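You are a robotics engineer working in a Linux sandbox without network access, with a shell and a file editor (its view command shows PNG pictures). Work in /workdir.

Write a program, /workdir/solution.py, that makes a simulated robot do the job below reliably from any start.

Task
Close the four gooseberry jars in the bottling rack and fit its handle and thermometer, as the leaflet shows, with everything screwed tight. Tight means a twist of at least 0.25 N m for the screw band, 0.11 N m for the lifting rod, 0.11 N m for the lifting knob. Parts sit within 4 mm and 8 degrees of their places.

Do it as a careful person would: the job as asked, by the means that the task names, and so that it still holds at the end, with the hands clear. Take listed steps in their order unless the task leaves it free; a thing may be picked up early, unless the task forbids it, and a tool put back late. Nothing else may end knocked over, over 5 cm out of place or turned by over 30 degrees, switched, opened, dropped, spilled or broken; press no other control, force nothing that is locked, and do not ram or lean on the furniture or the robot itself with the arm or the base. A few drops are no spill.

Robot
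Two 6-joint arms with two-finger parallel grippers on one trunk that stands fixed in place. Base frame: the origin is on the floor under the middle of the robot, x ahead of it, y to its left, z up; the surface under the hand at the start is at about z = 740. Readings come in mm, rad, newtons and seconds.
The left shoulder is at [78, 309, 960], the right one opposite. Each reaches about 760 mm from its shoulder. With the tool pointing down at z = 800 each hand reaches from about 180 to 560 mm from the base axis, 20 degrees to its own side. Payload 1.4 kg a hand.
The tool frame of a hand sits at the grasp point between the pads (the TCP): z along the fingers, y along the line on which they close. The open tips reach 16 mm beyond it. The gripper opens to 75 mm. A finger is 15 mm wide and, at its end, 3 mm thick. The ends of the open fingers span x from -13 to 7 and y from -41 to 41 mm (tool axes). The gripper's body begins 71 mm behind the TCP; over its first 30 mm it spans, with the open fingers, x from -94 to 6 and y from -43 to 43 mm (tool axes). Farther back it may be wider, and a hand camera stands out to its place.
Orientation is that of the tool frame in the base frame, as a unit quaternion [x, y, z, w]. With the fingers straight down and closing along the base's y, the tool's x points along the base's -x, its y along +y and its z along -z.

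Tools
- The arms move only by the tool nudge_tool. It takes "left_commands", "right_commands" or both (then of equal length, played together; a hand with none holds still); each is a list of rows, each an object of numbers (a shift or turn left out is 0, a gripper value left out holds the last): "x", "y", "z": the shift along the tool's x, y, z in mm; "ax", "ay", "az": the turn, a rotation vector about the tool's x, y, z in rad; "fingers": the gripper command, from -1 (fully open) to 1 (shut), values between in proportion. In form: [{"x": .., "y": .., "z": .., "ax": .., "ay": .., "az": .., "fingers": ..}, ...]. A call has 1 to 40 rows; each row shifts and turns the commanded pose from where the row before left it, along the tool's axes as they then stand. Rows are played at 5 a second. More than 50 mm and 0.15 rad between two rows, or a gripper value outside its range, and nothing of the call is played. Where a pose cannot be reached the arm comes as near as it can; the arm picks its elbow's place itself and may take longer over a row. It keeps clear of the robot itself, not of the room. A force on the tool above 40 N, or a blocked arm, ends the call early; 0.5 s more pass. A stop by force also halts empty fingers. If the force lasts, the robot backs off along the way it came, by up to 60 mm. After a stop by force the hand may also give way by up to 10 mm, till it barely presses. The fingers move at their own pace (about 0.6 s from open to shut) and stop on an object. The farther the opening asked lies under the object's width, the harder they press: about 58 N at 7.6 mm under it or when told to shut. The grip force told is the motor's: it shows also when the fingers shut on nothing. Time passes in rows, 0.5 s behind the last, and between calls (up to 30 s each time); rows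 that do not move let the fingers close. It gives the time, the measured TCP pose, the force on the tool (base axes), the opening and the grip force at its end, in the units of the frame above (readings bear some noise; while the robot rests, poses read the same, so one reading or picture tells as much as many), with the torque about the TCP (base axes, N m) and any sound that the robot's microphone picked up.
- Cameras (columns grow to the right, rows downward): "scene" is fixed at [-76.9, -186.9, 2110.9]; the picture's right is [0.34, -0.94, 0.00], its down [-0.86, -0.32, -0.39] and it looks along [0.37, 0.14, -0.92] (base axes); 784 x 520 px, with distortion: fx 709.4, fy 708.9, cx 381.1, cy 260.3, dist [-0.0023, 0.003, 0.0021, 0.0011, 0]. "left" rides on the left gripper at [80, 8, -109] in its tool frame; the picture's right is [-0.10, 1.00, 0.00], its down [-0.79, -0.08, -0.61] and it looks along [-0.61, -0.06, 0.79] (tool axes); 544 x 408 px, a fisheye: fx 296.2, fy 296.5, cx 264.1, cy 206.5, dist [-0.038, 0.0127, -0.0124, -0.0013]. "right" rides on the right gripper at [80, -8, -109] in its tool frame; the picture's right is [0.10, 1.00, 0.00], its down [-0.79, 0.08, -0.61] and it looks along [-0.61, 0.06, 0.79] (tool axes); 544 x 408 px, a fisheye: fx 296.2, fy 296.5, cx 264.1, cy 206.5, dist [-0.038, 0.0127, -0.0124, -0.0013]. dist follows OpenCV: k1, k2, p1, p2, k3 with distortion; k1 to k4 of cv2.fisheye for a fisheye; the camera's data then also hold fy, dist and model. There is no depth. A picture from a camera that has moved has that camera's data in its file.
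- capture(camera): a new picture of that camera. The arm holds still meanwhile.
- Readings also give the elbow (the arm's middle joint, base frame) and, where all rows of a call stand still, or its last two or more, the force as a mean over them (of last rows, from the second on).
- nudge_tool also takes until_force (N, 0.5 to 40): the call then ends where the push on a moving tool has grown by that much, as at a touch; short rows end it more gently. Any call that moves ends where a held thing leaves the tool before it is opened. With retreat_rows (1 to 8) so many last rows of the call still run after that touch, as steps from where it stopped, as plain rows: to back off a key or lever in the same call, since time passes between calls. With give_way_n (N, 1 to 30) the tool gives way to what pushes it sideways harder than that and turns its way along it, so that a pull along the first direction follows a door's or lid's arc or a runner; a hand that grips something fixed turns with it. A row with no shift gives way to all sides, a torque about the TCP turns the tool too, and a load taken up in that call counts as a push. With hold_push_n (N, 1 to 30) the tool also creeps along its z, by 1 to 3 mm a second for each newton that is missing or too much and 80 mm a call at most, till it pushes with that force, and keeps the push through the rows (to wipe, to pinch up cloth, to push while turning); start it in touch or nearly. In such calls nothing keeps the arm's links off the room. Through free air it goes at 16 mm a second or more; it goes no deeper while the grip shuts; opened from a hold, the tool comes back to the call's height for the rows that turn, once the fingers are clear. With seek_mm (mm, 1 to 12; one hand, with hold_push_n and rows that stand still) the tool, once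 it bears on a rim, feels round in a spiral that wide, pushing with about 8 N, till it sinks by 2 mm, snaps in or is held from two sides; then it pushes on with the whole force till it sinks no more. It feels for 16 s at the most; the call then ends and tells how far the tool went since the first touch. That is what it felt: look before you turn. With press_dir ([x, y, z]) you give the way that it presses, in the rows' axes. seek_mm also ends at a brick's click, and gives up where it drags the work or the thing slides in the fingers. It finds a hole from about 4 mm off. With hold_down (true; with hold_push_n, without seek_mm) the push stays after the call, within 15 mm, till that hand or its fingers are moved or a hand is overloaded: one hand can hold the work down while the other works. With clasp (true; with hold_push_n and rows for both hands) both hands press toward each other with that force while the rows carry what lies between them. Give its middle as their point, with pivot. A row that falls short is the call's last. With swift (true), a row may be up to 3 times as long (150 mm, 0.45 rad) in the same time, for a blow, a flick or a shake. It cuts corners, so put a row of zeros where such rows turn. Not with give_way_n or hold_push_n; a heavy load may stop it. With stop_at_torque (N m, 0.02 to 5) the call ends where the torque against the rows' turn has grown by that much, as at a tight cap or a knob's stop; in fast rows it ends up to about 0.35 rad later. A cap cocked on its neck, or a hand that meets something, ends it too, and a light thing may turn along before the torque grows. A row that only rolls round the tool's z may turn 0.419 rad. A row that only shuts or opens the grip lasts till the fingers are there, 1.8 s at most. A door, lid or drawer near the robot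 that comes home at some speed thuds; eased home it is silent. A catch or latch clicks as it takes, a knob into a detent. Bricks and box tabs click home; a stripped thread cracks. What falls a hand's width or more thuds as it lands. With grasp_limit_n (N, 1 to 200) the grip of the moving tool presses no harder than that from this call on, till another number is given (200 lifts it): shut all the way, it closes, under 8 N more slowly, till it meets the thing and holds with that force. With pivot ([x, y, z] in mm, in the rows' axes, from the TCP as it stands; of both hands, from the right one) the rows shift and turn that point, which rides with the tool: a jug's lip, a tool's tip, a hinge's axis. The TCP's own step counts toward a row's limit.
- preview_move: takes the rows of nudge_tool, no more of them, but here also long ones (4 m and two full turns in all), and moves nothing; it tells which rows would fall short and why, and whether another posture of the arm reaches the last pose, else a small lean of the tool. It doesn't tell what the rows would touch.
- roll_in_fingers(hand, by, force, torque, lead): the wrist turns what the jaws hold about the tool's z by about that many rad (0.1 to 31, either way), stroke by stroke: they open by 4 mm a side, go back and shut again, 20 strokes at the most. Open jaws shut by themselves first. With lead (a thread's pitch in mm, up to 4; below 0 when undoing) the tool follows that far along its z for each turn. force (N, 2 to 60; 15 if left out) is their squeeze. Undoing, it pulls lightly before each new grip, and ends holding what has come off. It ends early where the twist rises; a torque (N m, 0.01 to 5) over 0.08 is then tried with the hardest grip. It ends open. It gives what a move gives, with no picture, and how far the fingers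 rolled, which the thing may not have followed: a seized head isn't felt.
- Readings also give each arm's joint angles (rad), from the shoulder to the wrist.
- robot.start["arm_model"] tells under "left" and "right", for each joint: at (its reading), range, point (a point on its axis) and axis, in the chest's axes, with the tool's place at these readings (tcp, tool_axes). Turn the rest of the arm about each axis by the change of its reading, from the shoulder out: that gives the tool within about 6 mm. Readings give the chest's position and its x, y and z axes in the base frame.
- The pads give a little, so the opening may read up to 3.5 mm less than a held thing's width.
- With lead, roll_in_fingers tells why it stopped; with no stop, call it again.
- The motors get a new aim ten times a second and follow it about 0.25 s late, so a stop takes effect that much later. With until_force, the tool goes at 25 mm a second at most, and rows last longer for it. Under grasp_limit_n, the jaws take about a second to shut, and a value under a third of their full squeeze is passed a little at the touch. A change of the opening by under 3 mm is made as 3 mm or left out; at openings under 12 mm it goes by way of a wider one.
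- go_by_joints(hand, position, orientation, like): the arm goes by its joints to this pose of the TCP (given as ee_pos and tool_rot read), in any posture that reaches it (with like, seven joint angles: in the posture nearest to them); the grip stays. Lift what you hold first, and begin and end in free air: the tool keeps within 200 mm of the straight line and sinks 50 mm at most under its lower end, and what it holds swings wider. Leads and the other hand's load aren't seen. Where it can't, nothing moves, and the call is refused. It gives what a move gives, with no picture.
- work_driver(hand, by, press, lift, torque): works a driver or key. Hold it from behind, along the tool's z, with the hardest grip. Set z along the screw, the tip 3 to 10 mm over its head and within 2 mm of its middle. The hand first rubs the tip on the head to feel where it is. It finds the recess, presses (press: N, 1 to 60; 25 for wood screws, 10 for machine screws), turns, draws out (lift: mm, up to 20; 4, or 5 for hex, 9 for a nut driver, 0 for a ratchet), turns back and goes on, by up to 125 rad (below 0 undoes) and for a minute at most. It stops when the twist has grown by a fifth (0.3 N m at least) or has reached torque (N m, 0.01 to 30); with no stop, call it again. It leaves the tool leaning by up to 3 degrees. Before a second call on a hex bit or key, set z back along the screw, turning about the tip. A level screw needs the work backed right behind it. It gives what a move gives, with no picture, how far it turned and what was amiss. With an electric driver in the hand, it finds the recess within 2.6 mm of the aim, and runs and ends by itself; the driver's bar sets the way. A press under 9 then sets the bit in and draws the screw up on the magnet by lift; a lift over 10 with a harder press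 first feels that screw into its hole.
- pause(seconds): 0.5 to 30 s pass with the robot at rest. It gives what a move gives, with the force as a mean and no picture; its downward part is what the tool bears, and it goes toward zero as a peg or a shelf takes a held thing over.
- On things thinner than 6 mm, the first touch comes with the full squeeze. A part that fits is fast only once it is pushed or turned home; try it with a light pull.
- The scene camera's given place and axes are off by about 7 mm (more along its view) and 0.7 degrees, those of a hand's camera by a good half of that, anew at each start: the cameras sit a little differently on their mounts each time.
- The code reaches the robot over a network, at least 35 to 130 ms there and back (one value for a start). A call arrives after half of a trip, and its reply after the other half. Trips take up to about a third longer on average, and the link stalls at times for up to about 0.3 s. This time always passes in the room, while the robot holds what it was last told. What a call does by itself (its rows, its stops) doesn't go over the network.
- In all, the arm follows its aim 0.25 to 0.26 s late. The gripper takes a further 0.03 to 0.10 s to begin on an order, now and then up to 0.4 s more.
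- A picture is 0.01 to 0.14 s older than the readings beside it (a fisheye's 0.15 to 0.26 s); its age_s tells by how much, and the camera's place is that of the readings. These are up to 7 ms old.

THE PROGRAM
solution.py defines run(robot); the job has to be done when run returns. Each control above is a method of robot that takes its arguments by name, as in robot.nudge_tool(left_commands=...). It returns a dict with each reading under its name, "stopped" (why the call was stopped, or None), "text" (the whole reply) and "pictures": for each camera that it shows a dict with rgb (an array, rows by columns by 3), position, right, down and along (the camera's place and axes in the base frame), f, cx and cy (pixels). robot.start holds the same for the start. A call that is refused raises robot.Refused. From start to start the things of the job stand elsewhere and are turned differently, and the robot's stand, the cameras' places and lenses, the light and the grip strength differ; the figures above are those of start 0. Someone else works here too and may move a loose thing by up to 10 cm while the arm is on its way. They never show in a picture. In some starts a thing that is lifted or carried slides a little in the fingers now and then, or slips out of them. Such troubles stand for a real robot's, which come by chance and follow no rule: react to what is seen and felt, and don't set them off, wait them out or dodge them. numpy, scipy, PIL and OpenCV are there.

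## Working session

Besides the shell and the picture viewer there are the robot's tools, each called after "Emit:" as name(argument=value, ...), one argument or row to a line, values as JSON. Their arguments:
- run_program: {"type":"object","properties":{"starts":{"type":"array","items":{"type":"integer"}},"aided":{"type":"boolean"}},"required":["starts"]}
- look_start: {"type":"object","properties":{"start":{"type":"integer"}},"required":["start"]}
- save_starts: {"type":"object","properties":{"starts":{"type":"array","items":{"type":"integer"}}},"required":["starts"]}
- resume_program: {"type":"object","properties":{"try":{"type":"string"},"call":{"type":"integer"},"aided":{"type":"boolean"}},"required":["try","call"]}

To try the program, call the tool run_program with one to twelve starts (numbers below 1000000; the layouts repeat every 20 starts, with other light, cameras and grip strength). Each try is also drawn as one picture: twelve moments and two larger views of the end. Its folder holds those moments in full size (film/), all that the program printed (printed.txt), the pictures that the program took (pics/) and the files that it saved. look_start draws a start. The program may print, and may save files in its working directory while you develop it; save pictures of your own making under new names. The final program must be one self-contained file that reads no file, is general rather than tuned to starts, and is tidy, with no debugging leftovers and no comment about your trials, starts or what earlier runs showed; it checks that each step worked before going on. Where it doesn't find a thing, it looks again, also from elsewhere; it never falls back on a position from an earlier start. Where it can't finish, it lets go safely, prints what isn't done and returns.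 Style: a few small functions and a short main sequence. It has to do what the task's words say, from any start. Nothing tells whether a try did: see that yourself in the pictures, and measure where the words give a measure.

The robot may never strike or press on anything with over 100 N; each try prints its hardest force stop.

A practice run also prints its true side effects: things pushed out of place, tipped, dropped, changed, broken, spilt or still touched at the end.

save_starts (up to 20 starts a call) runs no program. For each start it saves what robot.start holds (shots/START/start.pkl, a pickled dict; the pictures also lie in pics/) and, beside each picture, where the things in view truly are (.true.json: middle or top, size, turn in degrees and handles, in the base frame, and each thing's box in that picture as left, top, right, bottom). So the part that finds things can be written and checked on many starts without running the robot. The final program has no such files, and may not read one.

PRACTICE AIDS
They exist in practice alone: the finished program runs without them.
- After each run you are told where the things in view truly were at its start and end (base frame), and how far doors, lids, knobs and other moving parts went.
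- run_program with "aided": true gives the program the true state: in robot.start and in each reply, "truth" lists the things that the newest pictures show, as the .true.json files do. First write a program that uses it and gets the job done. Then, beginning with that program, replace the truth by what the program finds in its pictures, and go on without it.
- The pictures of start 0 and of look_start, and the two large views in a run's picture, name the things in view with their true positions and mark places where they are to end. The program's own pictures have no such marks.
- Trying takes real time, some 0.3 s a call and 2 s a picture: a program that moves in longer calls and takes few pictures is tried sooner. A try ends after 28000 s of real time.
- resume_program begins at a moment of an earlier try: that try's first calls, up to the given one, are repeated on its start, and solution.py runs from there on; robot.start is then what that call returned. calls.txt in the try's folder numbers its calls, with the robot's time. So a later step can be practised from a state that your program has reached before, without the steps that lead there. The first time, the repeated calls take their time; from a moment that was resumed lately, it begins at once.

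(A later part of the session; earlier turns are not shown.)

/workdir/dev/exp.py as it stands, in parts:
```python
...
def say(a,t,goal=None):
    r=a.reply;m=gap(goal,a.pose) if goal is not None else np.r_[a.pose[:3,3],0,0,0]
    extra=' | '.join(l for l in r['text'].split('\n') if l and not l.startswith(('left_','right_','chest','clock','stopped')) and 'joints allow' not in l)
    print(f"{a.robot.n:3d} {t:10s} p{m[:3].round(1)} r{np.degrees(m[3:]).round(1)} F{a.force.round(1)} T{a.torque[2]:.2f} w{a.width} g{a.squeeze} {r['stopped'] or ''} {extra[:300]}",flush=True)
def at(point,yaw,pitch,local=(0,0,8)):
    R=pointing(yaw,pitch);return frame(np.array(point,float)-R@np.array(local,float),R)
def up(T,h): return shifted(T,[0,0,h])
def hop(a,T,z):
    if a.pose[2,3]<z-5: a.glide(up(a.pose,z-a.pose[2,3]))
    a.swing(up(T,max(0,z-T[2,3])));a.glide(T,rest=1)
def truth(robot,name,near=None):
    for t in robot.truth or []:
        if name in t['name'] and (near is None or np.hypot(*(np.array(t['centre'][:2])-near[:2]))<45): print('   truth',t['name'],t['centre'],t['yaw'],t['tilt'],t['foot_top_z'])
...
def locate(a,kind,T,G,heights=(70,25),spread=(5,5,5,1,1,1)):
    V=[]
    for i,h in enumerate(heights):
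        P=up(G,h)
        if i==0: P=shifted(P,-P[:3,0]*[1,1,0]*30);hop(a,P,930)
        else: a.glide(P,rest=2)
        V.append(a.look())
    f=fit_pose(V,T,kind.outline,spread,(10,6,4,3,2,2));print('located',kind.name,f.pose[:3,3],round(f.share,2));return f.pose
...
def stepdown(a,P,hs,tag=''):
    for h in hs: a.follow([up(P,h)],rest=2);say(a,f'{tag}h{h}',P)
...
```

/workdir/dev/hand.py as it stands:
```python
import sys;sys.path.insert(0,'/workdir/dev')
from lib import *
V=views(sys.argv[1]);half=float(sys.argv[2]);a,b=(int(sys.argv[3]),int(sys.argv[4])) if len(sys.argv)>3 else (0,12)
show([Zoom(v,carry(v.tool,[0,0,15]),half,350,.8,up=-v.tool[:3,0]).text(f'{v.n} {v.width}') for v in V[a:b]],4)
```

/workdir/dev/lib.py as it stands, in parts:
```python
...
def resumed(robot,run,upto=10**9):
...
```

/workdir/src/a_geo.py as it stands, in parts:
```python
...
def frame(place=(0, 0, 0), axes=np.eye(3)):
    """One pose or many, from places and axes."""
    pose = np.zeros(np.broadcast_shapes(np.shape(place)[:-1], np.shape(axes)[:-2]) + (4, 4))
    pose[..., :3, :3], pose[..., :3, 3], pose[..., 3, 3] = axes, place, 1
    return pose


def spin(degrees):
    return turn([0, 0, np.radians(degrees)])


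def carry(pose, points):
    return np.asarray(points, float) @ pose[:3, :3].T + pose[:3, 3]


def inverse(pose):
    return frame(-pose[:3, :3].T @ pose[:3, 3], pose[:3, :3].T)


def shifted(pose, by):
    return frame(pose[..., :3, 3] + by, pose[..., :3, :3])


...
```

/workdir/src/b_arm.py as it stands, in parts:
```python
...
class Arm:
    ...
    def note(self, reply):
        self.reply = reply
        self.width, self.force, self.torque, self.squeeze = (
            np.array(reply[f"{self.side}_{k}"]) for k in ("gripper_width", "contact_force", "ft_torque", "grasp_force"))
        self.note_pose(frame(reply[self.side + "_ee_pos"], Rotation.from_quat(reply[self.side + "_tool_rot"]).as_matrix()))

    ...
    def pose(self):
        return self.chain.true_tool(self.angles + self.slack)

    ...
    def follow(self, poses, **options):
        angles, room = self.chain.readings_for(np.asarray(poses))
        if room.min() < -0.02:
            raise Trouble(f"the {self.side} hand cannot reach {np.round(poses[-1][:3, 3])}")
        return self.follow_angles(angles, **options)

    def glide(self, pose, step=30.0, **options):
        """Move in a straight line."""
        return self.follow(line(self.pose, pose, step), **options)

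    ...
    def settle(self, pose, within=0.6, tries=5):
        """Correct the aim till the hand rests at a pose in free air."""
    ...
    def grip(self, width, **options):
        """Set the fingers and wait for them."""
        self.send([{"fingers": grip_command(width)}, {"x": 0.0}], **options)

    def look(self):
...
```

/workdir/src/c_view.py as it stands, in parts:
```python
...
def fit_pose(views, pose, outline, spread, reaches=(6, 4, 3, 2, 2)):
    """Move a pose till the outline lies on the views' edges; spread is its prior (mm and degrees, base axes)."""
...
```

Emit:
resume_program(
  try="008_start18",
  call=103,
)

```text
start 18: the program ran to its end; ended at 241 s after 36 calls; force stops 0; side effects: none; picture: runs/013_start18/film.png
truly, at the start (base frame, mm): bottling rack middle [467.0, -28.0, 765.0], turned -88.0 degrees; gooseberry jar middle [308.0, -170.0, 781.0], turned 126.0 degrees; rubber ring middle [335.0, 135.0, 764.0], turned -90.0 degrees; glass lid middle [329.0, 376.0, 751.0], turned 54.0 degrees; gooseberry jar middle [449.0, -213.0, 786.0], turned 1.0 degrees; rubber ring middle [410.0, 135.0, 764.0], turned -90.0 degrees; glass lid middle [410.0, 210.0, 761.0], turned -90.0 degrees; gooseberry jar middle [621.0, -414.0, 776.0], turned 101.0 degrees; rubber ring middle [485.0, 135.0, 764.0], turned -90.0 degrees; glass lid middle [485.0, 210.0, 761.0], turned -90.0 degrees; gooseberry jar middle [627.0, -257.0, 782.0], turned 138.0 degrees; rubber ring middle [560.0, 135.0, 764.0], turned -90.0 degrees; glass lid middle [604.0, 34.0, 751.0], turned -110.0 degrees; bottling thermometer middle [560.0, 285.0, 821.0], turned -90.0 degrees; screw band middle [299.0, -315.0, 760.0], turned -4.0 degrees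; screw band middle [410.0, -342.0, 760.0], turned -89.0 degrees
truly, at the end (base frame, mm): bottling rack middle [467.0, -28.0, 765.0], turned -88.0 degrees; gooseberry jar middle [308.0, -170.0, 781.0], turned 126.0 degrees; rubber ring middle [335.0, 135.0, 764.0], turned -90.0 degrees; glass lid middle [329.0, 376.0, 751.0], turned 54.0 degrees; gooseberry jar middle [423.0, -77.0, 784.0], turned -27.0 degrees; rubber ring middle [410.0, 134.0, 764.0], turned -88.0 degrees; glass lid middle [410.0, 210.0, 761.0], turned -90.0 degrees; gooseberry jar middle [621.0, -414.0, 776.0], turned 101.0 degrees; rubber ring middle [485.0, 135.0, 764.0], turned -90.0 degrees; glass lid middle [485.0, 210.0, 761.0], turned -90.0 degrees; gooseberry jar middle [627.0, -257.0, 782.0], turned 138.0 degrees; rubber ring middle [560.0, 135.0, 764.0], turned -90.0 degrees; glass lid middle [604.0, 34.0, 751.0], turned -110.0 degrees; bottling thermometer middle [560.0, 285.0, 821.0], turned -90.0 degrees; screw band middle [299.0, -315.0, 760.0], turned -4.0 degrees; screw band middle [410.0, -342.0, 760.0], turned -89.0 degrees
resume keys ['stopped', 'text', 'clock', 'chest position', 'chest axes', 'pictures', 'arm_model']
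 11 settled    p[-0.6  0.8 -1.1] r[0.3 0.3 0. ] F[ 0.2 -1.1  0. ] T-0.05 w55.1 g0.1  
 13 grip       p[-0.6  0.8 -1.1] r[0.3 0.2 0. ] F[-0.3 -0.4 -0.6] T0.01 w43.9 g5.2  
 15 up         p[ 0.6 -0.3 22.3] r[-0.   0.  -0.1] F[ 0.9 -0.8  0.1] T-0.01 w39.1 g0.5 stopped in row 1 (left hand): the held thing left the tool; the commanded pose is now the measured one 
 17 up         p[-0.5  0.2 23.2] r[ 0.   0.1 -0. ] F[-2.5  1.2  0.3] T-0.01 w39.1 g0.0  
 23 grip       p[-0.7  0.4 24.2] r[0.1 0.2 0. ] F[ 0.7 -1.   0.1] T0.01 w38.1 g0.1  
 25 grip       p[-0.7  0.4 24.6] r[0.2 0.3 0. ] F[-0.1 -0.4 -0.4] T0.00 w35.0 g0.0  
 27 grip       p[-0.3  0.2 24.1] r[0.1 0.2 0. ] F[0.3 0.7 0.3] T0.03 w32.0 g0.0  
 29 grip       p[-0.4  0.2 24.3] r[0.1 0.2 0. ] F[ 0.1 -0.6  0.1] T0.00 w28.2 g0.0  
 31 grip       p[-0.4  0.3 24.2] r[0.1 0.2 0. ] F[0.  0.3 0.3] T-0.04 w24.1 g0.0  
 33 grip       p[-0.4  0.3 24.2] r[0.1 0.2 0. ] F[-0.1 -0.9 -0.3] T0.01 w20.1 g0.1  
 35 grip       p[-0.4  0.3 24.2] r[0.1 0.2 0. ] F[-0.6  0.4  0.5] T-0.01 w13.3 g0.1
```

```bash
cd /workdir; python dev/hand.py 013_start18 40
```

```text
(no output)
```

View /tmp/m.png

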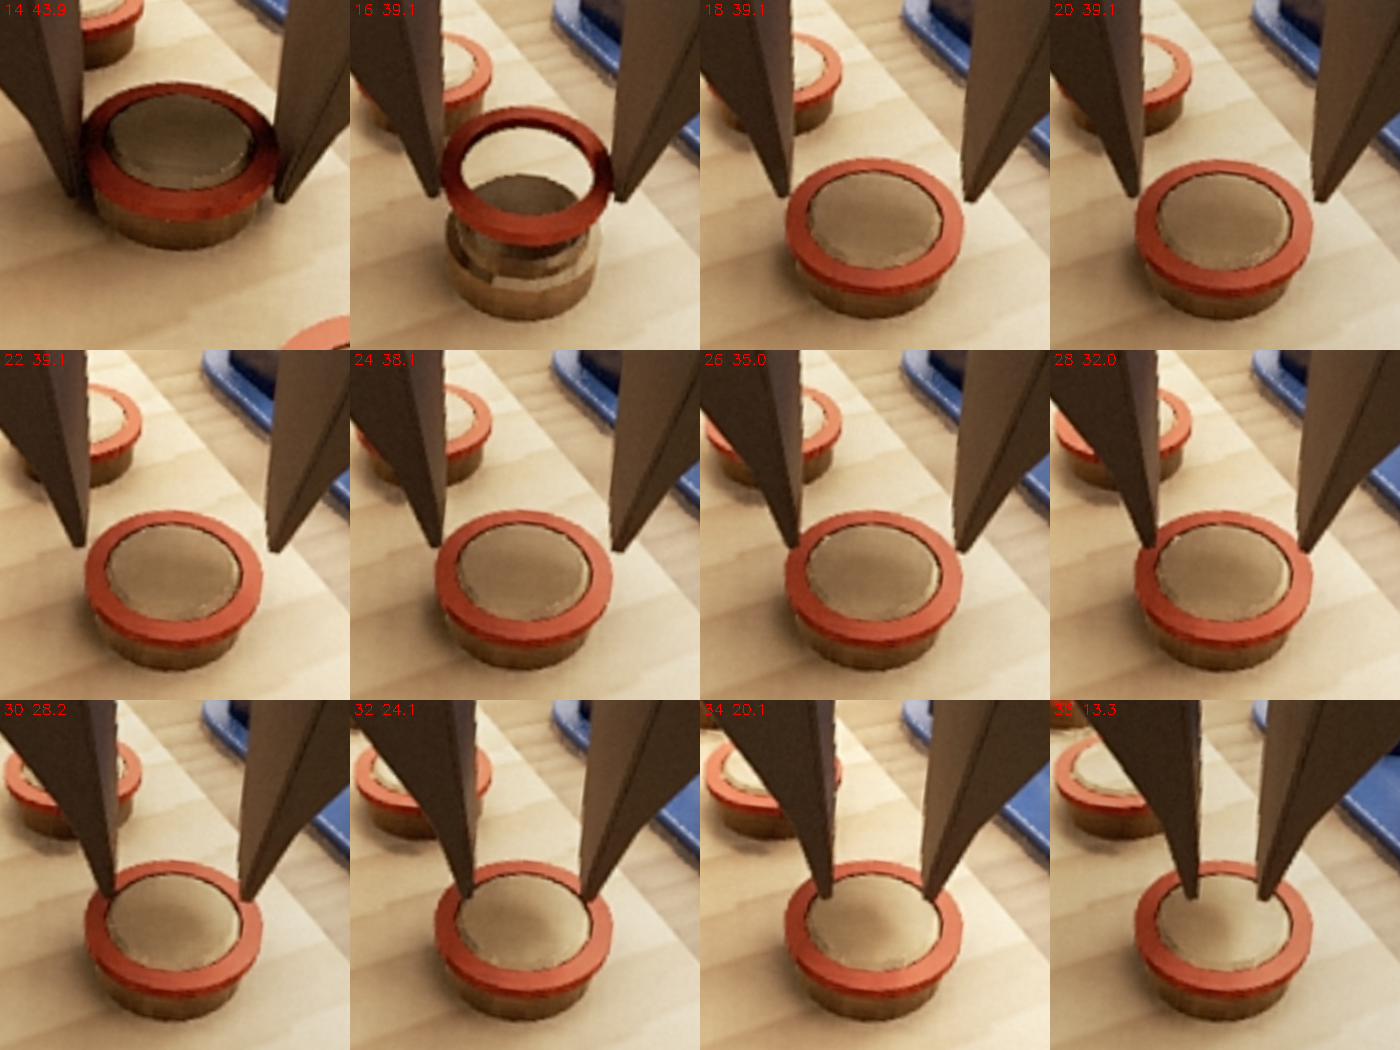

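```bash
cd /workdir; cat > solution.py <<'E'
import sys;sys.path.insert(0,'/workdir/dev')
from exp import *
def run(robot):
    robot,A,log=resumed(robot,'006_start18');L=A['left'];robot.tag='ring'
    G=at([411.3,136.4,761.4],-25,15,(-3,0,5));hop(L,up(G,20),930)
    for w,f in((34,3),(26,3),(0,1)):
        L.grip(54,grasp_limit_n=30)
        L.settle(up(G,20));L.glide(G,step=8,rest=1);L.settle(G);say(L,'settled',G)
        L.grip(47);L.grip(w,grasp_limit_n=f);say(L,'grip',G)
        L.follow([up(G,25)]);say(L,'up',G);L.look()
        for i in range(3): L.note(robot.pause(seconds=.5+i));say(L,'wait',G);L.look()
        if L.squeeze>.4: return
E
```

```text
(no output)
```

Emit:
resume_program(
  try="008_start18",
  call=103,
)

```text
start 18: the program ran to its end; ended at 282 s after 68 calls; force stops 0; side effects: none; picture: runs/014_start18/film.png
truly, at the start (base frame, mm): bottling rack middle [467.0, -28.0, 765.0], turned -88.0 degrees; gooseberry jar middle [308.0, -170.0, 781.0], turned 126.0 degrees; rubber ring middle [335.0, 135.0, 764.0], turned -90.0 degrees; glass lid middle [329.0, 376.0, 751.0], turned 54.0 degrees; gooseberry jar middle [449.0, -213.0, 786.0], turned 1.0 degrees; rubber ring middle [410.0, 135.0, 764.0], turned -90.0 degrees; glass lid middle [410.0, 210.0, 761.0], turned -90.0 degrees; gooseberry jar middle [621.0, -414.0, 776.0], turned 101.0 degrees; rubber ring middle [485.0, 135.0, 764.0], turned -90.0 degrees; glass lid middle [485.0, 210.0, 761.0], turned -90.0 degrees; gooseberry jar middle [627.0, -257.0, 782.0], turned 138.0 degrees; rubber ring middle [560.0, 135.0, 764.0], turned -90.0 degrees; glass lid middle [604.0, 34.0, 751.0], turned -110.0 degrees; bottling thermometer middle [560.0,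 285.0, 821.0], turned -90.0 degrees; screw band middle [299.0, -315.0, 760.0], turned -4.0 degrees; screw band middle [410.0, -342.0, 760.0], turned -89.0 degrees
truly, at the end (base frame, mm): bottling rack middle [467.0, -28.0, 765.0], turned -88.0 degrees; gooseberry jar middle [308.0, -170.0, 781.0], turned 126.0 degrees; rubber ring middle [335.0, 135.0, 764.0], turned -90.0 degrees; glass lid middle [329.0, 376.0, 751.0], turned 54.0 degrees; gooseberry jar middle [423.0, -77.0, 784.0], turned -27.0 degrees; rubber ring middle [410.0, 135.0, 764.0], turned -92.0 degrees; glass lid middle [410.0, 210.0, 761.0], turned -90.0 degrees; gooseberry jar middle [621.0, -414.0, 776.0], turned 101.0 degrees; rubber ring middle [485.0, 135.0, 764.0], turned -90.0 degrees; glass lid middle [485.0, 210.0, 761.0], turned -90.0 degrees; gooseberry jar middle [627.0, -257.0, 782.0], turned 138.0 degrees; rubber ring middle [560.0, 135.0, 764.0], turned -90.0 degrees; glass lid middle [604.0, 34.0, 751.0], turned -110.0 degrees; bottling thermometer middle [560.0, 285.0, 821.0], turned -90.0 degrees; screw band middle [299.0, -315.0, 760.0], turned -4.0 degrees; screw band middle [410.0, -342.0, 760.0], turned -89.0 degrees
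resume keys ['stopped', 'text', 'clock', 'chest position', 'chest axes', 'pictures', 'arm_model']
 15 settled    p[ 0.6  0.2 -0.4] r[-0.  -0.  -0.1] F[-0.2 -0.2  0.2] T0.02 w55.1 g0.0  
 17 grip       p[-0.2  0.4 -0.3] r[0.  0.2 0.1] F[ 0.6 -0.5  0.5] T0.01 w43.9 g5.8  
 18 up         p[-1.9  1.7 22. ] r[0.3 0.5 0.2] F[-0.2 -0.1  0.4] T-0.06 w33.0 g0.1 stopped in row 1 (left hand): the held thing left the tool; the commanded pose is now the measured one 
 20 wait       p[-2.1  1.3 22. ] r[0.3 0.4 0.1] F[0.3 0.2 0.2] T0.01 w33.0 g0.0  
 22 wait       p[-2.1  1.3 22. ] r[0.3 0.4 0.1] F[ 0.6  0.3 -0.4] T0.06 w33.0 g0.1  
 24 wait       p[-2.1  1.3 22. ] r[0.3 0.4 0.1] F[ 0.4 -0.9  0.2] T-0.03 w33.0 g0.1  
 37 settled    p[-0.3  0.9 -0.7] r[0.1 0.1 0.2] F[ 0.3 -0.9 -1.6] T0.01 w54.1 g0.1  
 39 grip       p[1.4 0.1 0.7] r[0.1 0.  0.1] F[0.1 0.1 0.9] T0.01 w43.9 g5.0  
 40 up         p[-0.6  0.7 24. ] r[0.1 0.2 0.4] F[0.6 0.4 0.4] T0.01 w25.8 g0.0 stopped in row 1 (left hand): the held thing left the tool; the commanded pose is now the measured one 
 42 wait       p[-0.6  0.6 24.1] r[0.1 0.3 0.4] F[0.8 0.  0.2] T0.00 w25.8 g0.0  
 44 wait       p[-0.6  0.6 24.1] r[0.1 0.3 0.4] F[-1.3  0.4 -0.1] T0.01 w25.8 g0.2  
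 46 wait       p[-0.6  0.6 24.1] r[0.1 0.3 0.4] F[0.2 0.8 0.4] T-0.02 w25.8 g0.0  
 58 settled    p[-0.1  0.  -0.2] r[-0.   0.1  0. ] F[ 0.4 -0.3  0.1] T-0.03 w53.7 g0.0  
 60 grip       p[1.8 0.2 1.4] r[-0.   0.   0.1] F[-0.4  1.   0. ] T-0.02 w43.9 g5.5  
 61 up         p[ 1.1  0.6 23. ] r[0.1 0.3 0.1] F[-1.2  0.4 -0.5] T0.03 w34.0 g0.1 stopped in row 1 (left hand): the held thing left the tool; the commanded pose is now the measured one 
 63 wait       p[ 1.2  0.8 23.4] r[0.2 0.3 0.1] F[ 2.8 -0.7 -0.9] T0.02 w16.0 g0.0  
 65 wait       p[ 0.9  0.6 23.2] r[0.2 0.3 0.1] F[ 1.   0.2 -0.1] T0.01 w0.0 g37.4  
 67 wait       p[ 0.9  0.6 23.3] r[0.2 0.3 0.2] F[-0.7  0.   0.7] T0.00 w0.0 g36.9
```

```bash
cd /workdir; python dev/hand.py 014_start18 40
```

```text
(no output)
```

View /tmp/m.png

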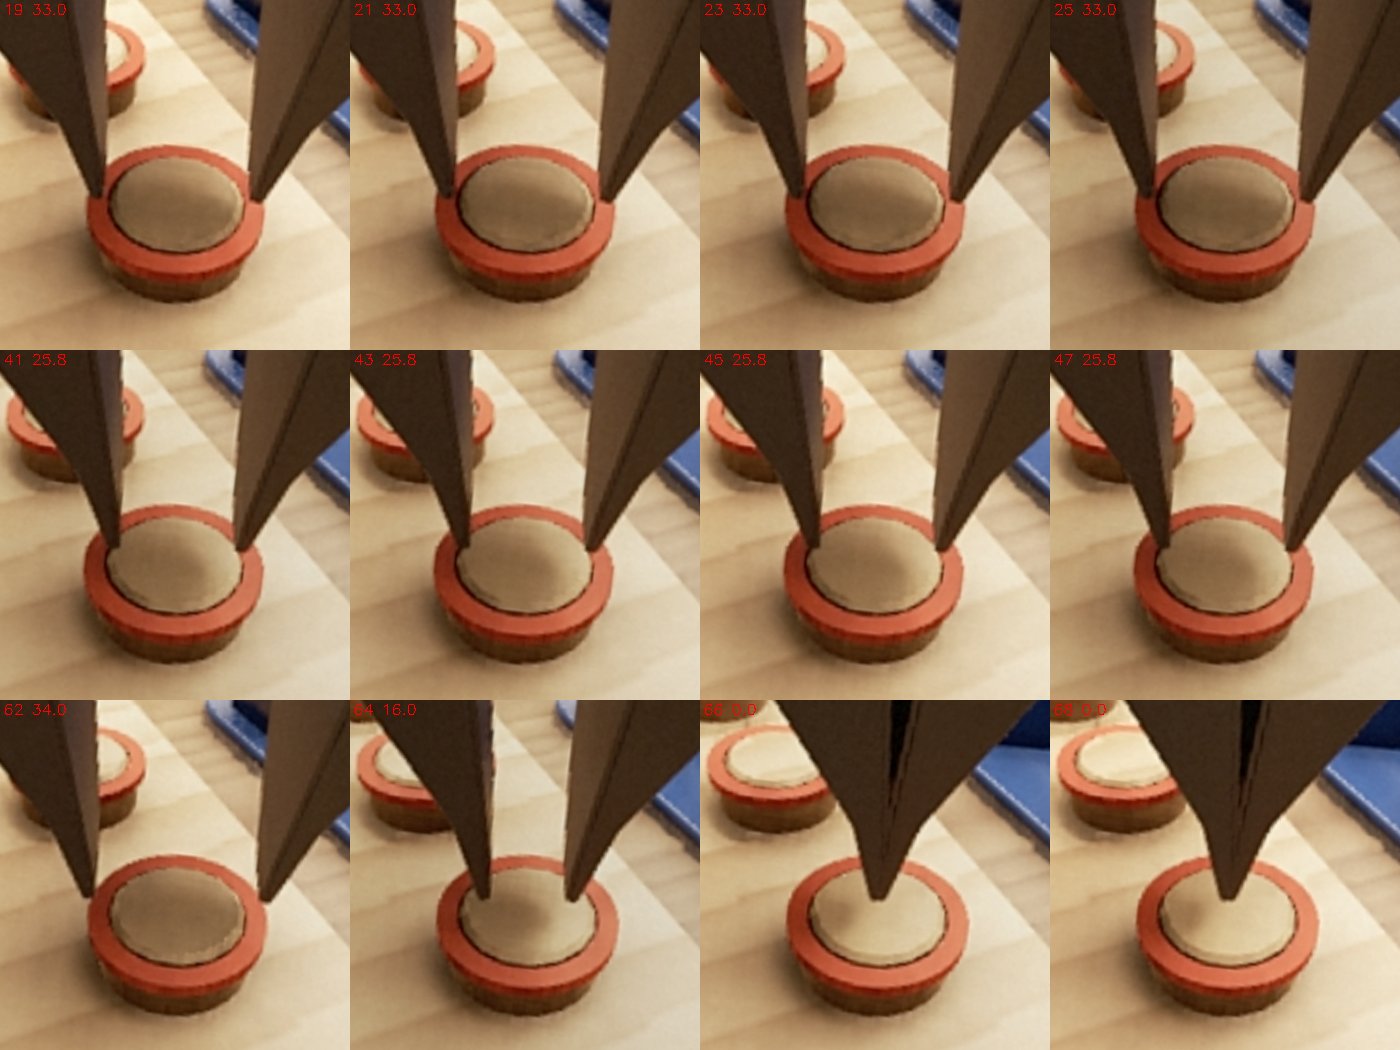

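```bash
cd /workdir; cat > solution.py <<'E'
import sys;sys.path.insert(0,'/workdir/dev')
from exp import *
def run(robot):
    robot,A,log=resumed(robot,'006_start18');L=A['left'];robot.tag='ring'
    G=at([411.3,136.4,761.4],-25,15,(-3,0,5));hop(L,up(G,20),930)
    for w in(43.3,42.5,41.5):
        L.grip(54,grasp_limit_n=200)
        L.settle(up(G,20));L.glide(G,step=8,rest=1);L.settle(G);say(L,'settled',G)
        L.grip(48);L.grip(w);say(L,'grip',G)
        L.follow([up(G,25)]);say(L,'up',G);L.look()
        for i in range(3): L.note(robot.pause(seconds=.5+2*i));say(L,'wait',G);L.look()
E
```

```text
(no output)
```

Emit:
resume_program(
  try="008_start18",
  call=103,
)

```text
start 18: the program ran to its end; ended at 285 s after 65 calls; force stops 0; side effects: br ring1 is still touched; picture: runs/015_start18/film.png
truly, at the start (base frame, mm): bottling rack middle [467.0, -28.0, 765.0], turned -88.0 degrees; gooseberry jar middle [308.0, -170.0, 781.0], turned 126.0 degrees; rubber ring middle [335.0, 135.0, 764.0], turned -90.0 degrees; glass lid middle [329.0, 376.0, 751.0], turned 54.0 degrees; gooseberry jar middle [449.0, -213.0, 786.0], turned 1.0 degrees; rubber ring middle [410.0, 135.0, 764.0], turned -90.0 degrees; glass lid middle [410.0, 210.0, 761.0], turned -90.0 degrees; gooseberry jar middle [621.0, -414.0, 776.0], turned 101.0 degrees; rubber ring middle [485.0, 135.0, 764.0], turned -90.0 degrees; glass lid middle [485.0, 210.0, 761.0], turned -90.0 degrees; gooseberry jar middle [627.0, -257.0, 782.0], turned 138.0 degrees; rubber ring middle [560.0, 135.0, 764.0], turned -90.0 degrees; glass lid middle [604.0, 34.0, 751.0], turned -110.0 degrees; bottling thermometer middle [560.0, 285.0, 821.0], turned -90.0 degrees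; screw band middle [299.0, -315.0, 760.0], turned -4.0 degrees; screw band middle [410.0, -342.0, 760.0], turned -89.0 degrees
truly, at the end (base frame, mm): bottling rack middle [467.0, -28.0, 765.0], turned -88.0 degrees; gooseberry jar middle [308.0, -170.0, 781.0], turned 126.0 degrees; rubber ring middle [335.0, 135.0, 764.0], turned -90.0 degrees; glass lid middle [329.0, 376.0, 751.0], turned 54.0 degrees; gooseberry jar middle [423.0, -77.0, 784.0], turned -27.0 degrees; rubber ring middle [402.0, 138.0, 770.0], turned -101.0 degrees; glass lid middle [410.0, 210.0, 761.0], turned -90.0 degrees; gooseberry jar middle [621.0, -414.0, 776.0], turned 101.0 degrees; rubber ring middle [485.0, 135.0, 764.0], turned -90.0 degrees; glass lid middle [485.0, 210.0, 761.0], turned -90.0 degrees; gooseberry jar middle [627.0, -257.0, 782.0], turned 138.0 degrees; rubber ring middle [560.0, 135.0, 764.0], turned -90.0 degrees; glass lid middle [604.0, 34.0, 751.0], turned -110.0 degrees; bottling thermometer middle [560.0, 285.0, 821.0], turned -90.0 degrees; screw band middle [299.0, -315.0, 760.0], turned -4.0 degrees; screw band middle [410.0, -342.0, 760.0], turned -89.0 degrees
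resume keys ['stopped', 'text', 'clock', 'chest position', 'chest axes', 'pictures', 'arm_model']
 15 settled    p[-0.6 -0.1 -0.3] r[ 0.   0.2 -0.1] F[-0.9  0.2  0.3] T0.03 w54.1 g0.0  
 17 grip       p[-0.2 -0.3 -0.3] r[-0.   0.1 -0.1] F[0.  0.4 0. ] T0.02 w43.9 g5.9  
 18 up         p[-3.4  1.3 21. ] r[ 0.3  0.6 -0.1] F[-0.4  0.9 -1. ] T0.00 w43.2 g0.8 stopped in row 1 (left hand): the held thing left the tool; the commanded pose is now the measured one 
 20 wait       p[-3.5  1.5 20.8] r[ 0.3  0.6 -0.2] F[-0.7 -0.6 -0.6] T0.01 w42.8 g0.5  
 22 wait       p[-3.5  1.5 20.7] r[ 0.3  0.6 -0.1] F[0.1 0.7 0.1] T-0.01 w42.8 g0.1  
 24 wait       p[-3.5  1.5 20.8] r[ 0.3  0.6 -0.1] F[-0.2 -0.8 -0.4] T0.03 w42.8 g0.1  
 33 settled    p[-0.2  0.  -0.1] r[-0.1 -0.1 -0. ] F[-0.6 -0.4 -0.2] T0.02 w54.1 g0.1  
 35 grip       p[-0.1  0.1 -0.5] r[-0.1 -0.1 -0.1] F[-0.3 -0.4 -0.1] T0.05 w43.5 g6.9  
 36 up         p[-2.3  1.1 19.7] r[ 0.2  0.3 -0.1] F[-0.4  0.4 -0.7] T0.04 w42.2 g0.3 stopped in row 1 (left hand): the held thing left the tool; the commanded pose is now the measured one 
 38 wait       p[-2.3  1.1 19.8] r[ 0.2  0.4 -0.1] F[ 0.4 -0.1 -0.2] T0.01 w42.2 g0.1  
 40 wait       p[-2.3  1.1 19.7] r[ 0.2  0.4 -0.1] F[-0.6 -0.9 -0.1] T0.02 w42.2 g0.1  
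 42 wait       p[-2.3  1.1 19.7] r[ 0.2  0.4 -0.1] F[ 0.5 -0.4  0.3] T-0.01 w42.2 g0.0  
 55 settled    p[0.9 0.7 0.3] r[0.5 0.  0. ] F[0.7 0.3 0.6] T-0.03 w54.1 g0.2  
 57 grip       p[ 0.6 -0.7  0.3] r[ 0.   0.1 -0.1] F[ 0.3 -0.3  1.3] T-0.01 w42.5 g7.3  
 58 up         p[-0.6 -0.2 19.9] r[ 0.3  0.7 -0.1] F[-0.9  0.3 -0.3] T-0.03 w41.1 g0.8 stopped in row 1 (left hand): the held thing left the tool; the commanded pose is now the measured one 
 60 wait       p[-0.7 -0.3 19.9] r[ 0.2  0.8 -0.1] F[1.1 0.  0.7] T0.01 w42.2 g5.3  
 62 wait       p[-0.7 -0.3 19.9] r[ 0.2  0.8 -0.1] F[ 0.1  0.1 -0.5] T0.08 w42.5 g7.6  
 64 wait       p[-0.7 -0.4 19.9] r[ 0.2  0.8 -0.1] F[-0.4 -0.1 -0.2] T0.02 w42.5 g7.0
```

```bash
cd /workdir; python dev/hand.py 015_start18 40
```

```text
(no output)
```

View /tmp/m.png

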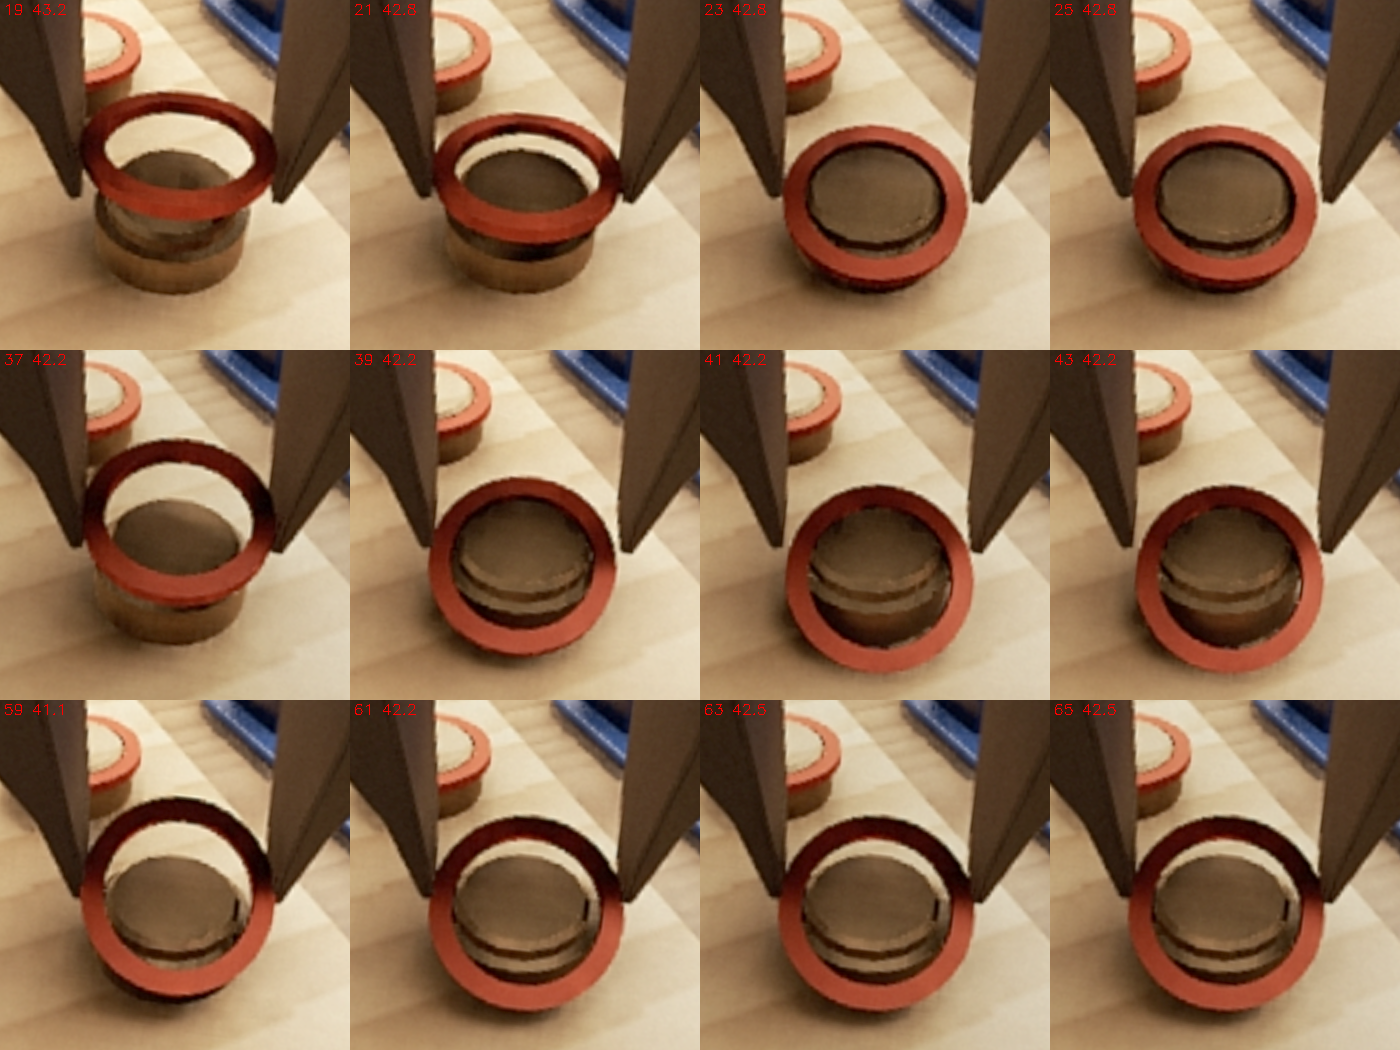

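```bash
cd /workdir
cat > solution.py <<'E'
import sys;sys.path.insert(0,'/workdir/dev')
from exp import *
def run(robot):
    robot,A,log=resumed(robot,'006_start18');L=A['left'];robot.tag='ring'
    rack=[d for d in log if d['kind']=='rack'][0]['pose']
    G=at([411.3,136.4,761.4],-25,10,(-3,0,6));hop(L,up(G,20),930)
    L.grip(54,grasp_limit_n=200)
    L.settle(up(G,20));L.glide(G,step=8,rest=1);L.settle(G);say(L,'settled',G)
    L.grip(39.5,grasp_limit_n=9);say(L,'grip',G)
    d=np.array([-38,38,0.]);P=[up(G,26),shifted(G,d*.5+[0,0,26]),shifted(G,d+[0,0,22]),shifted(G,d+[0,0,4]),shifted(G,d+[0,0,2])]
    L.follow(P,width=42.8);say(L,'hop',G);L.look();L.grip(56,grasp_limit_n=200);L.glide(shifted(G,d+[0,0,40]),rest=1);v=L.look();truth(robot,'ring',G[:3,3]+d/2)
    best=max((fit_pose([v],frame(np.array([411.3,136.4,747.5])+d+[x,y,0]),RING.outline,[8,8,2,3,3,3],(10,6,4,3,2,2)) for x in(-6,0,6) for y in(-6,0,6)),key=lambda f:f.count)
    print(best.pose,best.share);T=frame(best.pose[:3,3])
    def pinch(T): return at(carry(T,spin(-25)@[0,19.3,0]),-25,10,(3,0,16))
    L.grip(22);T=locate(L,RING,T,pinch(T));G=pinch(T)
    L.settle(up(G,12));stepdown(L,G,(6,2,0,-2,-4,-6));L.look()
    L.grip(0,grasp_limit_n=10);say(L,'pinch',G);L.look();held=inverse(L.pose)@T;print('held',held.tolist())
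    L.glide(up(G,40),step=8,rest=2);say(L,'lift',G);L.look();L.note(robot.pause(seconds=10));say(L,'wait',G);v=L.look()
    f=fit_pose([v],L.pose@held,RING.outline,[3,3,3,10,10,10]);h2=inverse(L.pose)@f.pose;print('held',held[:3,3],h2[:3,3],np.degrees(gap(held,h2)[3:]),f.share);print(h2.tolist())
E
```

```text
(no output)
```

Emit:
resume_program(
  try="008_start18",
  call=103,
  aided=true,
)

```text
start 18: the program ran to its end; ended at 265 s after 45 calls; force stops 0; side effects: br ring1 is still touched; picture: runs/016_start18/film.png
truly, at the start (base frame, mm): bottling rack middle [467.0, -28.0, 765.0], turned -88.0 degrees; gooseberry jar middle [308.0, -170.0, 781.0], turned 126.0 degrees; rubber ring middle [335.0, 135.0, 764.0], turned -90.0 degrees; glass lid middle [329.0, 376.0, 751.0], turned 54.0 degrees; gooseberry jar middle [449.0, -213.0, 786.0], turned 1.0 degrees; rubber ring middle [410.0, 135.0, 764.0], turned -90.0 degrees; glass lid middle [410.0, 210.0, 761.0], turned -90.0 degrees; gooseberry jar middle [621.0, -414.0, 776.0], turned 101.0 degrees; rubber ring middle [485.0, 135.0, 764.0], turned -90.0 degrees; glass lid middle [485.0, 210.0, 761.0], turned -90.0 degrees; gooseberry jar middle [627.0, -257.0, 782.0], turned 138.0 degrees; rubber ring middle [560.0, 135.0, 764.0], turned -90.0 degrees; glass lid middle [604.0, 34.0, 751.0], turned -110.0 degrees; bottling thermometer middle [560.0, 285.0, 821.0], turned -90.0 degrees; screw band middle [299.0, -315.0, 760.0], turned -4.0 degrees; screw band middle [410.0, -342.0, 760.0], turned -89.0 degrees
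truly, at the end (base frame, mm): bottling rack middle [467.0, -28.0, 765.0], turned -88.0 degrees; gooseberry jar middle [308.0, -170.0, 781.0], turned 126.0 degrees; rubber ring middle [334.0, 135.0, 764.0], turned -90.0 degrees; glass lid middle [329.0, 376.0, 751.0], turned 54.0 degrees; gooseberry jar middle [423.0, -77.0, 784.0], turned -27.0 degrees; rubber ring middle [378.0, 171.0, 793.0], turned -81.0 degrees; glass lid middle [414.0, 217.0, 761.0], turned -90.0 degrees; gooseberry jar middle [621.0, -414.0, 776.0], turned 101.0 degrees; rubber ring middle [485.0, 135.0, 764.0], turned -90.0 degrees; glass lid middle [485.0, 210.0, 761.0], turned -90.0 degrees; gooseberry jar middle [627.0, -257.0, 782.0], turned 138.0 degrees; rubber ring middle [560.0, 135.0, 764.0], turned -90.0 degrees; glass lid middle [604.0, 34.0, 751.0], turned -110.0 degrees; bottling thermometer middle [560.0, 285.0, 821.0], turned -90.0 degrees; screw band middle [299.0, -315.0, 760.0], turned -4.0 degrees; screw band middle [410.0, -342.0, 760.0], turned -89.0 degrees
resume keys ['stopped', 'text', 'clock', 'chest position', 'chest axes', 'truth', 'pictures', 'arm_model']
 14 settled    p[-0.2 -0.5  0.1] r[ 0.1  0.1 -0.2] F[-0.5 -0.3 -0.3] T-0.03 w54.1 g0.1  
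 15 grip       p[ 0.1 -0.5  0.4] r[ 0.1  0.1 -0.3] F[-0.3  0.  -0.4] T0.01 w43.9 g11.3  
 16 hop        p[-35.8  36.8   4.8] r[ 0.1 -0.1 -0.2] F[-2.6  1.3  1.2] T0.03 w42.8 g0.1  
   truth rubber ring [375.0, 172.0, 752.0] -91.0 0 [750.0, 753.0]
[[  1.    -0.     0.   375.64]
 [  0.     1.     0.01 172.75]
 [ -0.    -0.01   1.   746.94]
 [  0.     0.     0.     1.  ]] 0.8469387755102041
located ring [375.72 173.36 746.41] 0.53
 33 h6         p[ 4.3 -0.5 12.6] r[-0.3 -0.7  0.1] F[ 1.  -0.7  0.3] T-0.01 w21.8 g0.2  
 34 h2         p[ 4.6 -0.6  9.6] r[-0.3 -0.9  0.1] F[0.8 0.2 0.9] T0.00 w21.8 g0.1  
 35 h0         p[ 4.4 -0.6  7.2] r[-0.3 -0.8  0.1] F[ 0.  -0.1  0.8] T-0.03 w21.8 g0.1  
 36 h-2        p[ 3.5 -0.3  4.4] r[-0.3 -0.8  0.1] F[0.4 0.6 0.5] T0.01 w21.8 g0.1  
 37 h-4        p[ 3.5 -0.4  3.8] r[-0.3 -0.7  0.1] F[ 0.4 -0.2  0.7] T0.01 w21.8 g0.0  
 38 h-6        p[ 4.4 -0.7  1.6] r[-0.3 -0.9  0.1] F[ 0.4 -0.2  0.5] T-0.01 w21.8 g0.0  
 40 pinch      p[ 3.5 -0.3  0.6] r[-0.3 -0.7  0.3] F[0.2 0.9 1.1] T-0.02 w5.4 g13.1  
held [[-0.8929332381739975, 0.41041441604968054, -0.18501415962648726, 6.921990198993001], [0.4170208322477683, 0.9088901408404542, 0.0035124570066448406, -20.449922710601356], [0.16959910859167787, -0.07401836921617302, -0.9827295779527765, 16.036272271949656], [0.0, 0.0, 0.0, 1.0]]
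 42 lift       p[ 1.1  0.3 41.5] r[-0.1 -0.   0.2] F[ 0.5 -0.7 -0.8] T-0.02 w5.4 g12.5  
 44 wait       p[ 1.4  0.2 41.9] r[-0.2 -0.1  0.3] F[ 1.  -0.5 -1. ] T-0.02 w5.4 g13.4  
held [  6.92 -20.45  16.04] [  5.57 -19.76  15.62] [-4.06 -2.29  0.75] 0.17893818481561022
[[-0.903850808528842, 0.40246958966771595, -0.14516179012917355, 5.573153694467976], [0.4149729602192734, 0.9072587155644998, -0.06840369374958659, -19.761577451527728], [0.10416889270647048, -0.12206495166259408, -0.9870405206309698, 15.61918580285328], [0.0, 0.0, 0.0, 1.0]]
```

```bash
cd /workdir; head -12 runs/016_start18/printed.txt | cut -c1-200; python dev/hand.py 016_start18 50
```

```text
resume keys ['stopped', 'text', 'clock', 'chest position', 'chest axes', 'truth', 'pictures', 'arm_model']
 14 settled    p[-0.2 -0.5  0.1] r[ 0.1  0.1 -0.2] F[-0.5 -0.3 -0.3] T-0.03 w54.1 g0.1  
 15 grip       p[ 0.1 -0.5  0.4] r[ 0.1  0.1 -0.3] F[-0.3  0.  -0.4] T0.01 w43.9 g11.3  
 16 hop        p[-35.8  36.8   4.8] r[ 0.1 -0.1 -0.2] F[-2.6  1.3  1.2] T0.03 w42.8 g0.1  
   truth rubber ring [375.0, 172.0, 752.0] -91.0 0 [750.0, 753.0]
[[  1.    -0.     0.   375.64]
 [  0.     1.     0.01 172.75]
 [ -0.    -0.01   1.   746.94]
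 [  0.     0.     0.     1.  ]] 0.8469387755102041
located ring [375.72 173.36 746.41] 0.53
 33 h6         p[ 4.3 -0.5 12.6] r[-0.3 -0.7  0.1] F[ 1.  -0.7  0.3] T-0.01 w21.8 g0.2  
 34 h2         p[ 4.6 -0.6  9.6] r[-0.3 -0.9  0.1] F[0.8 0.2 0.9] T0.00 w21.8 g0.1  
```

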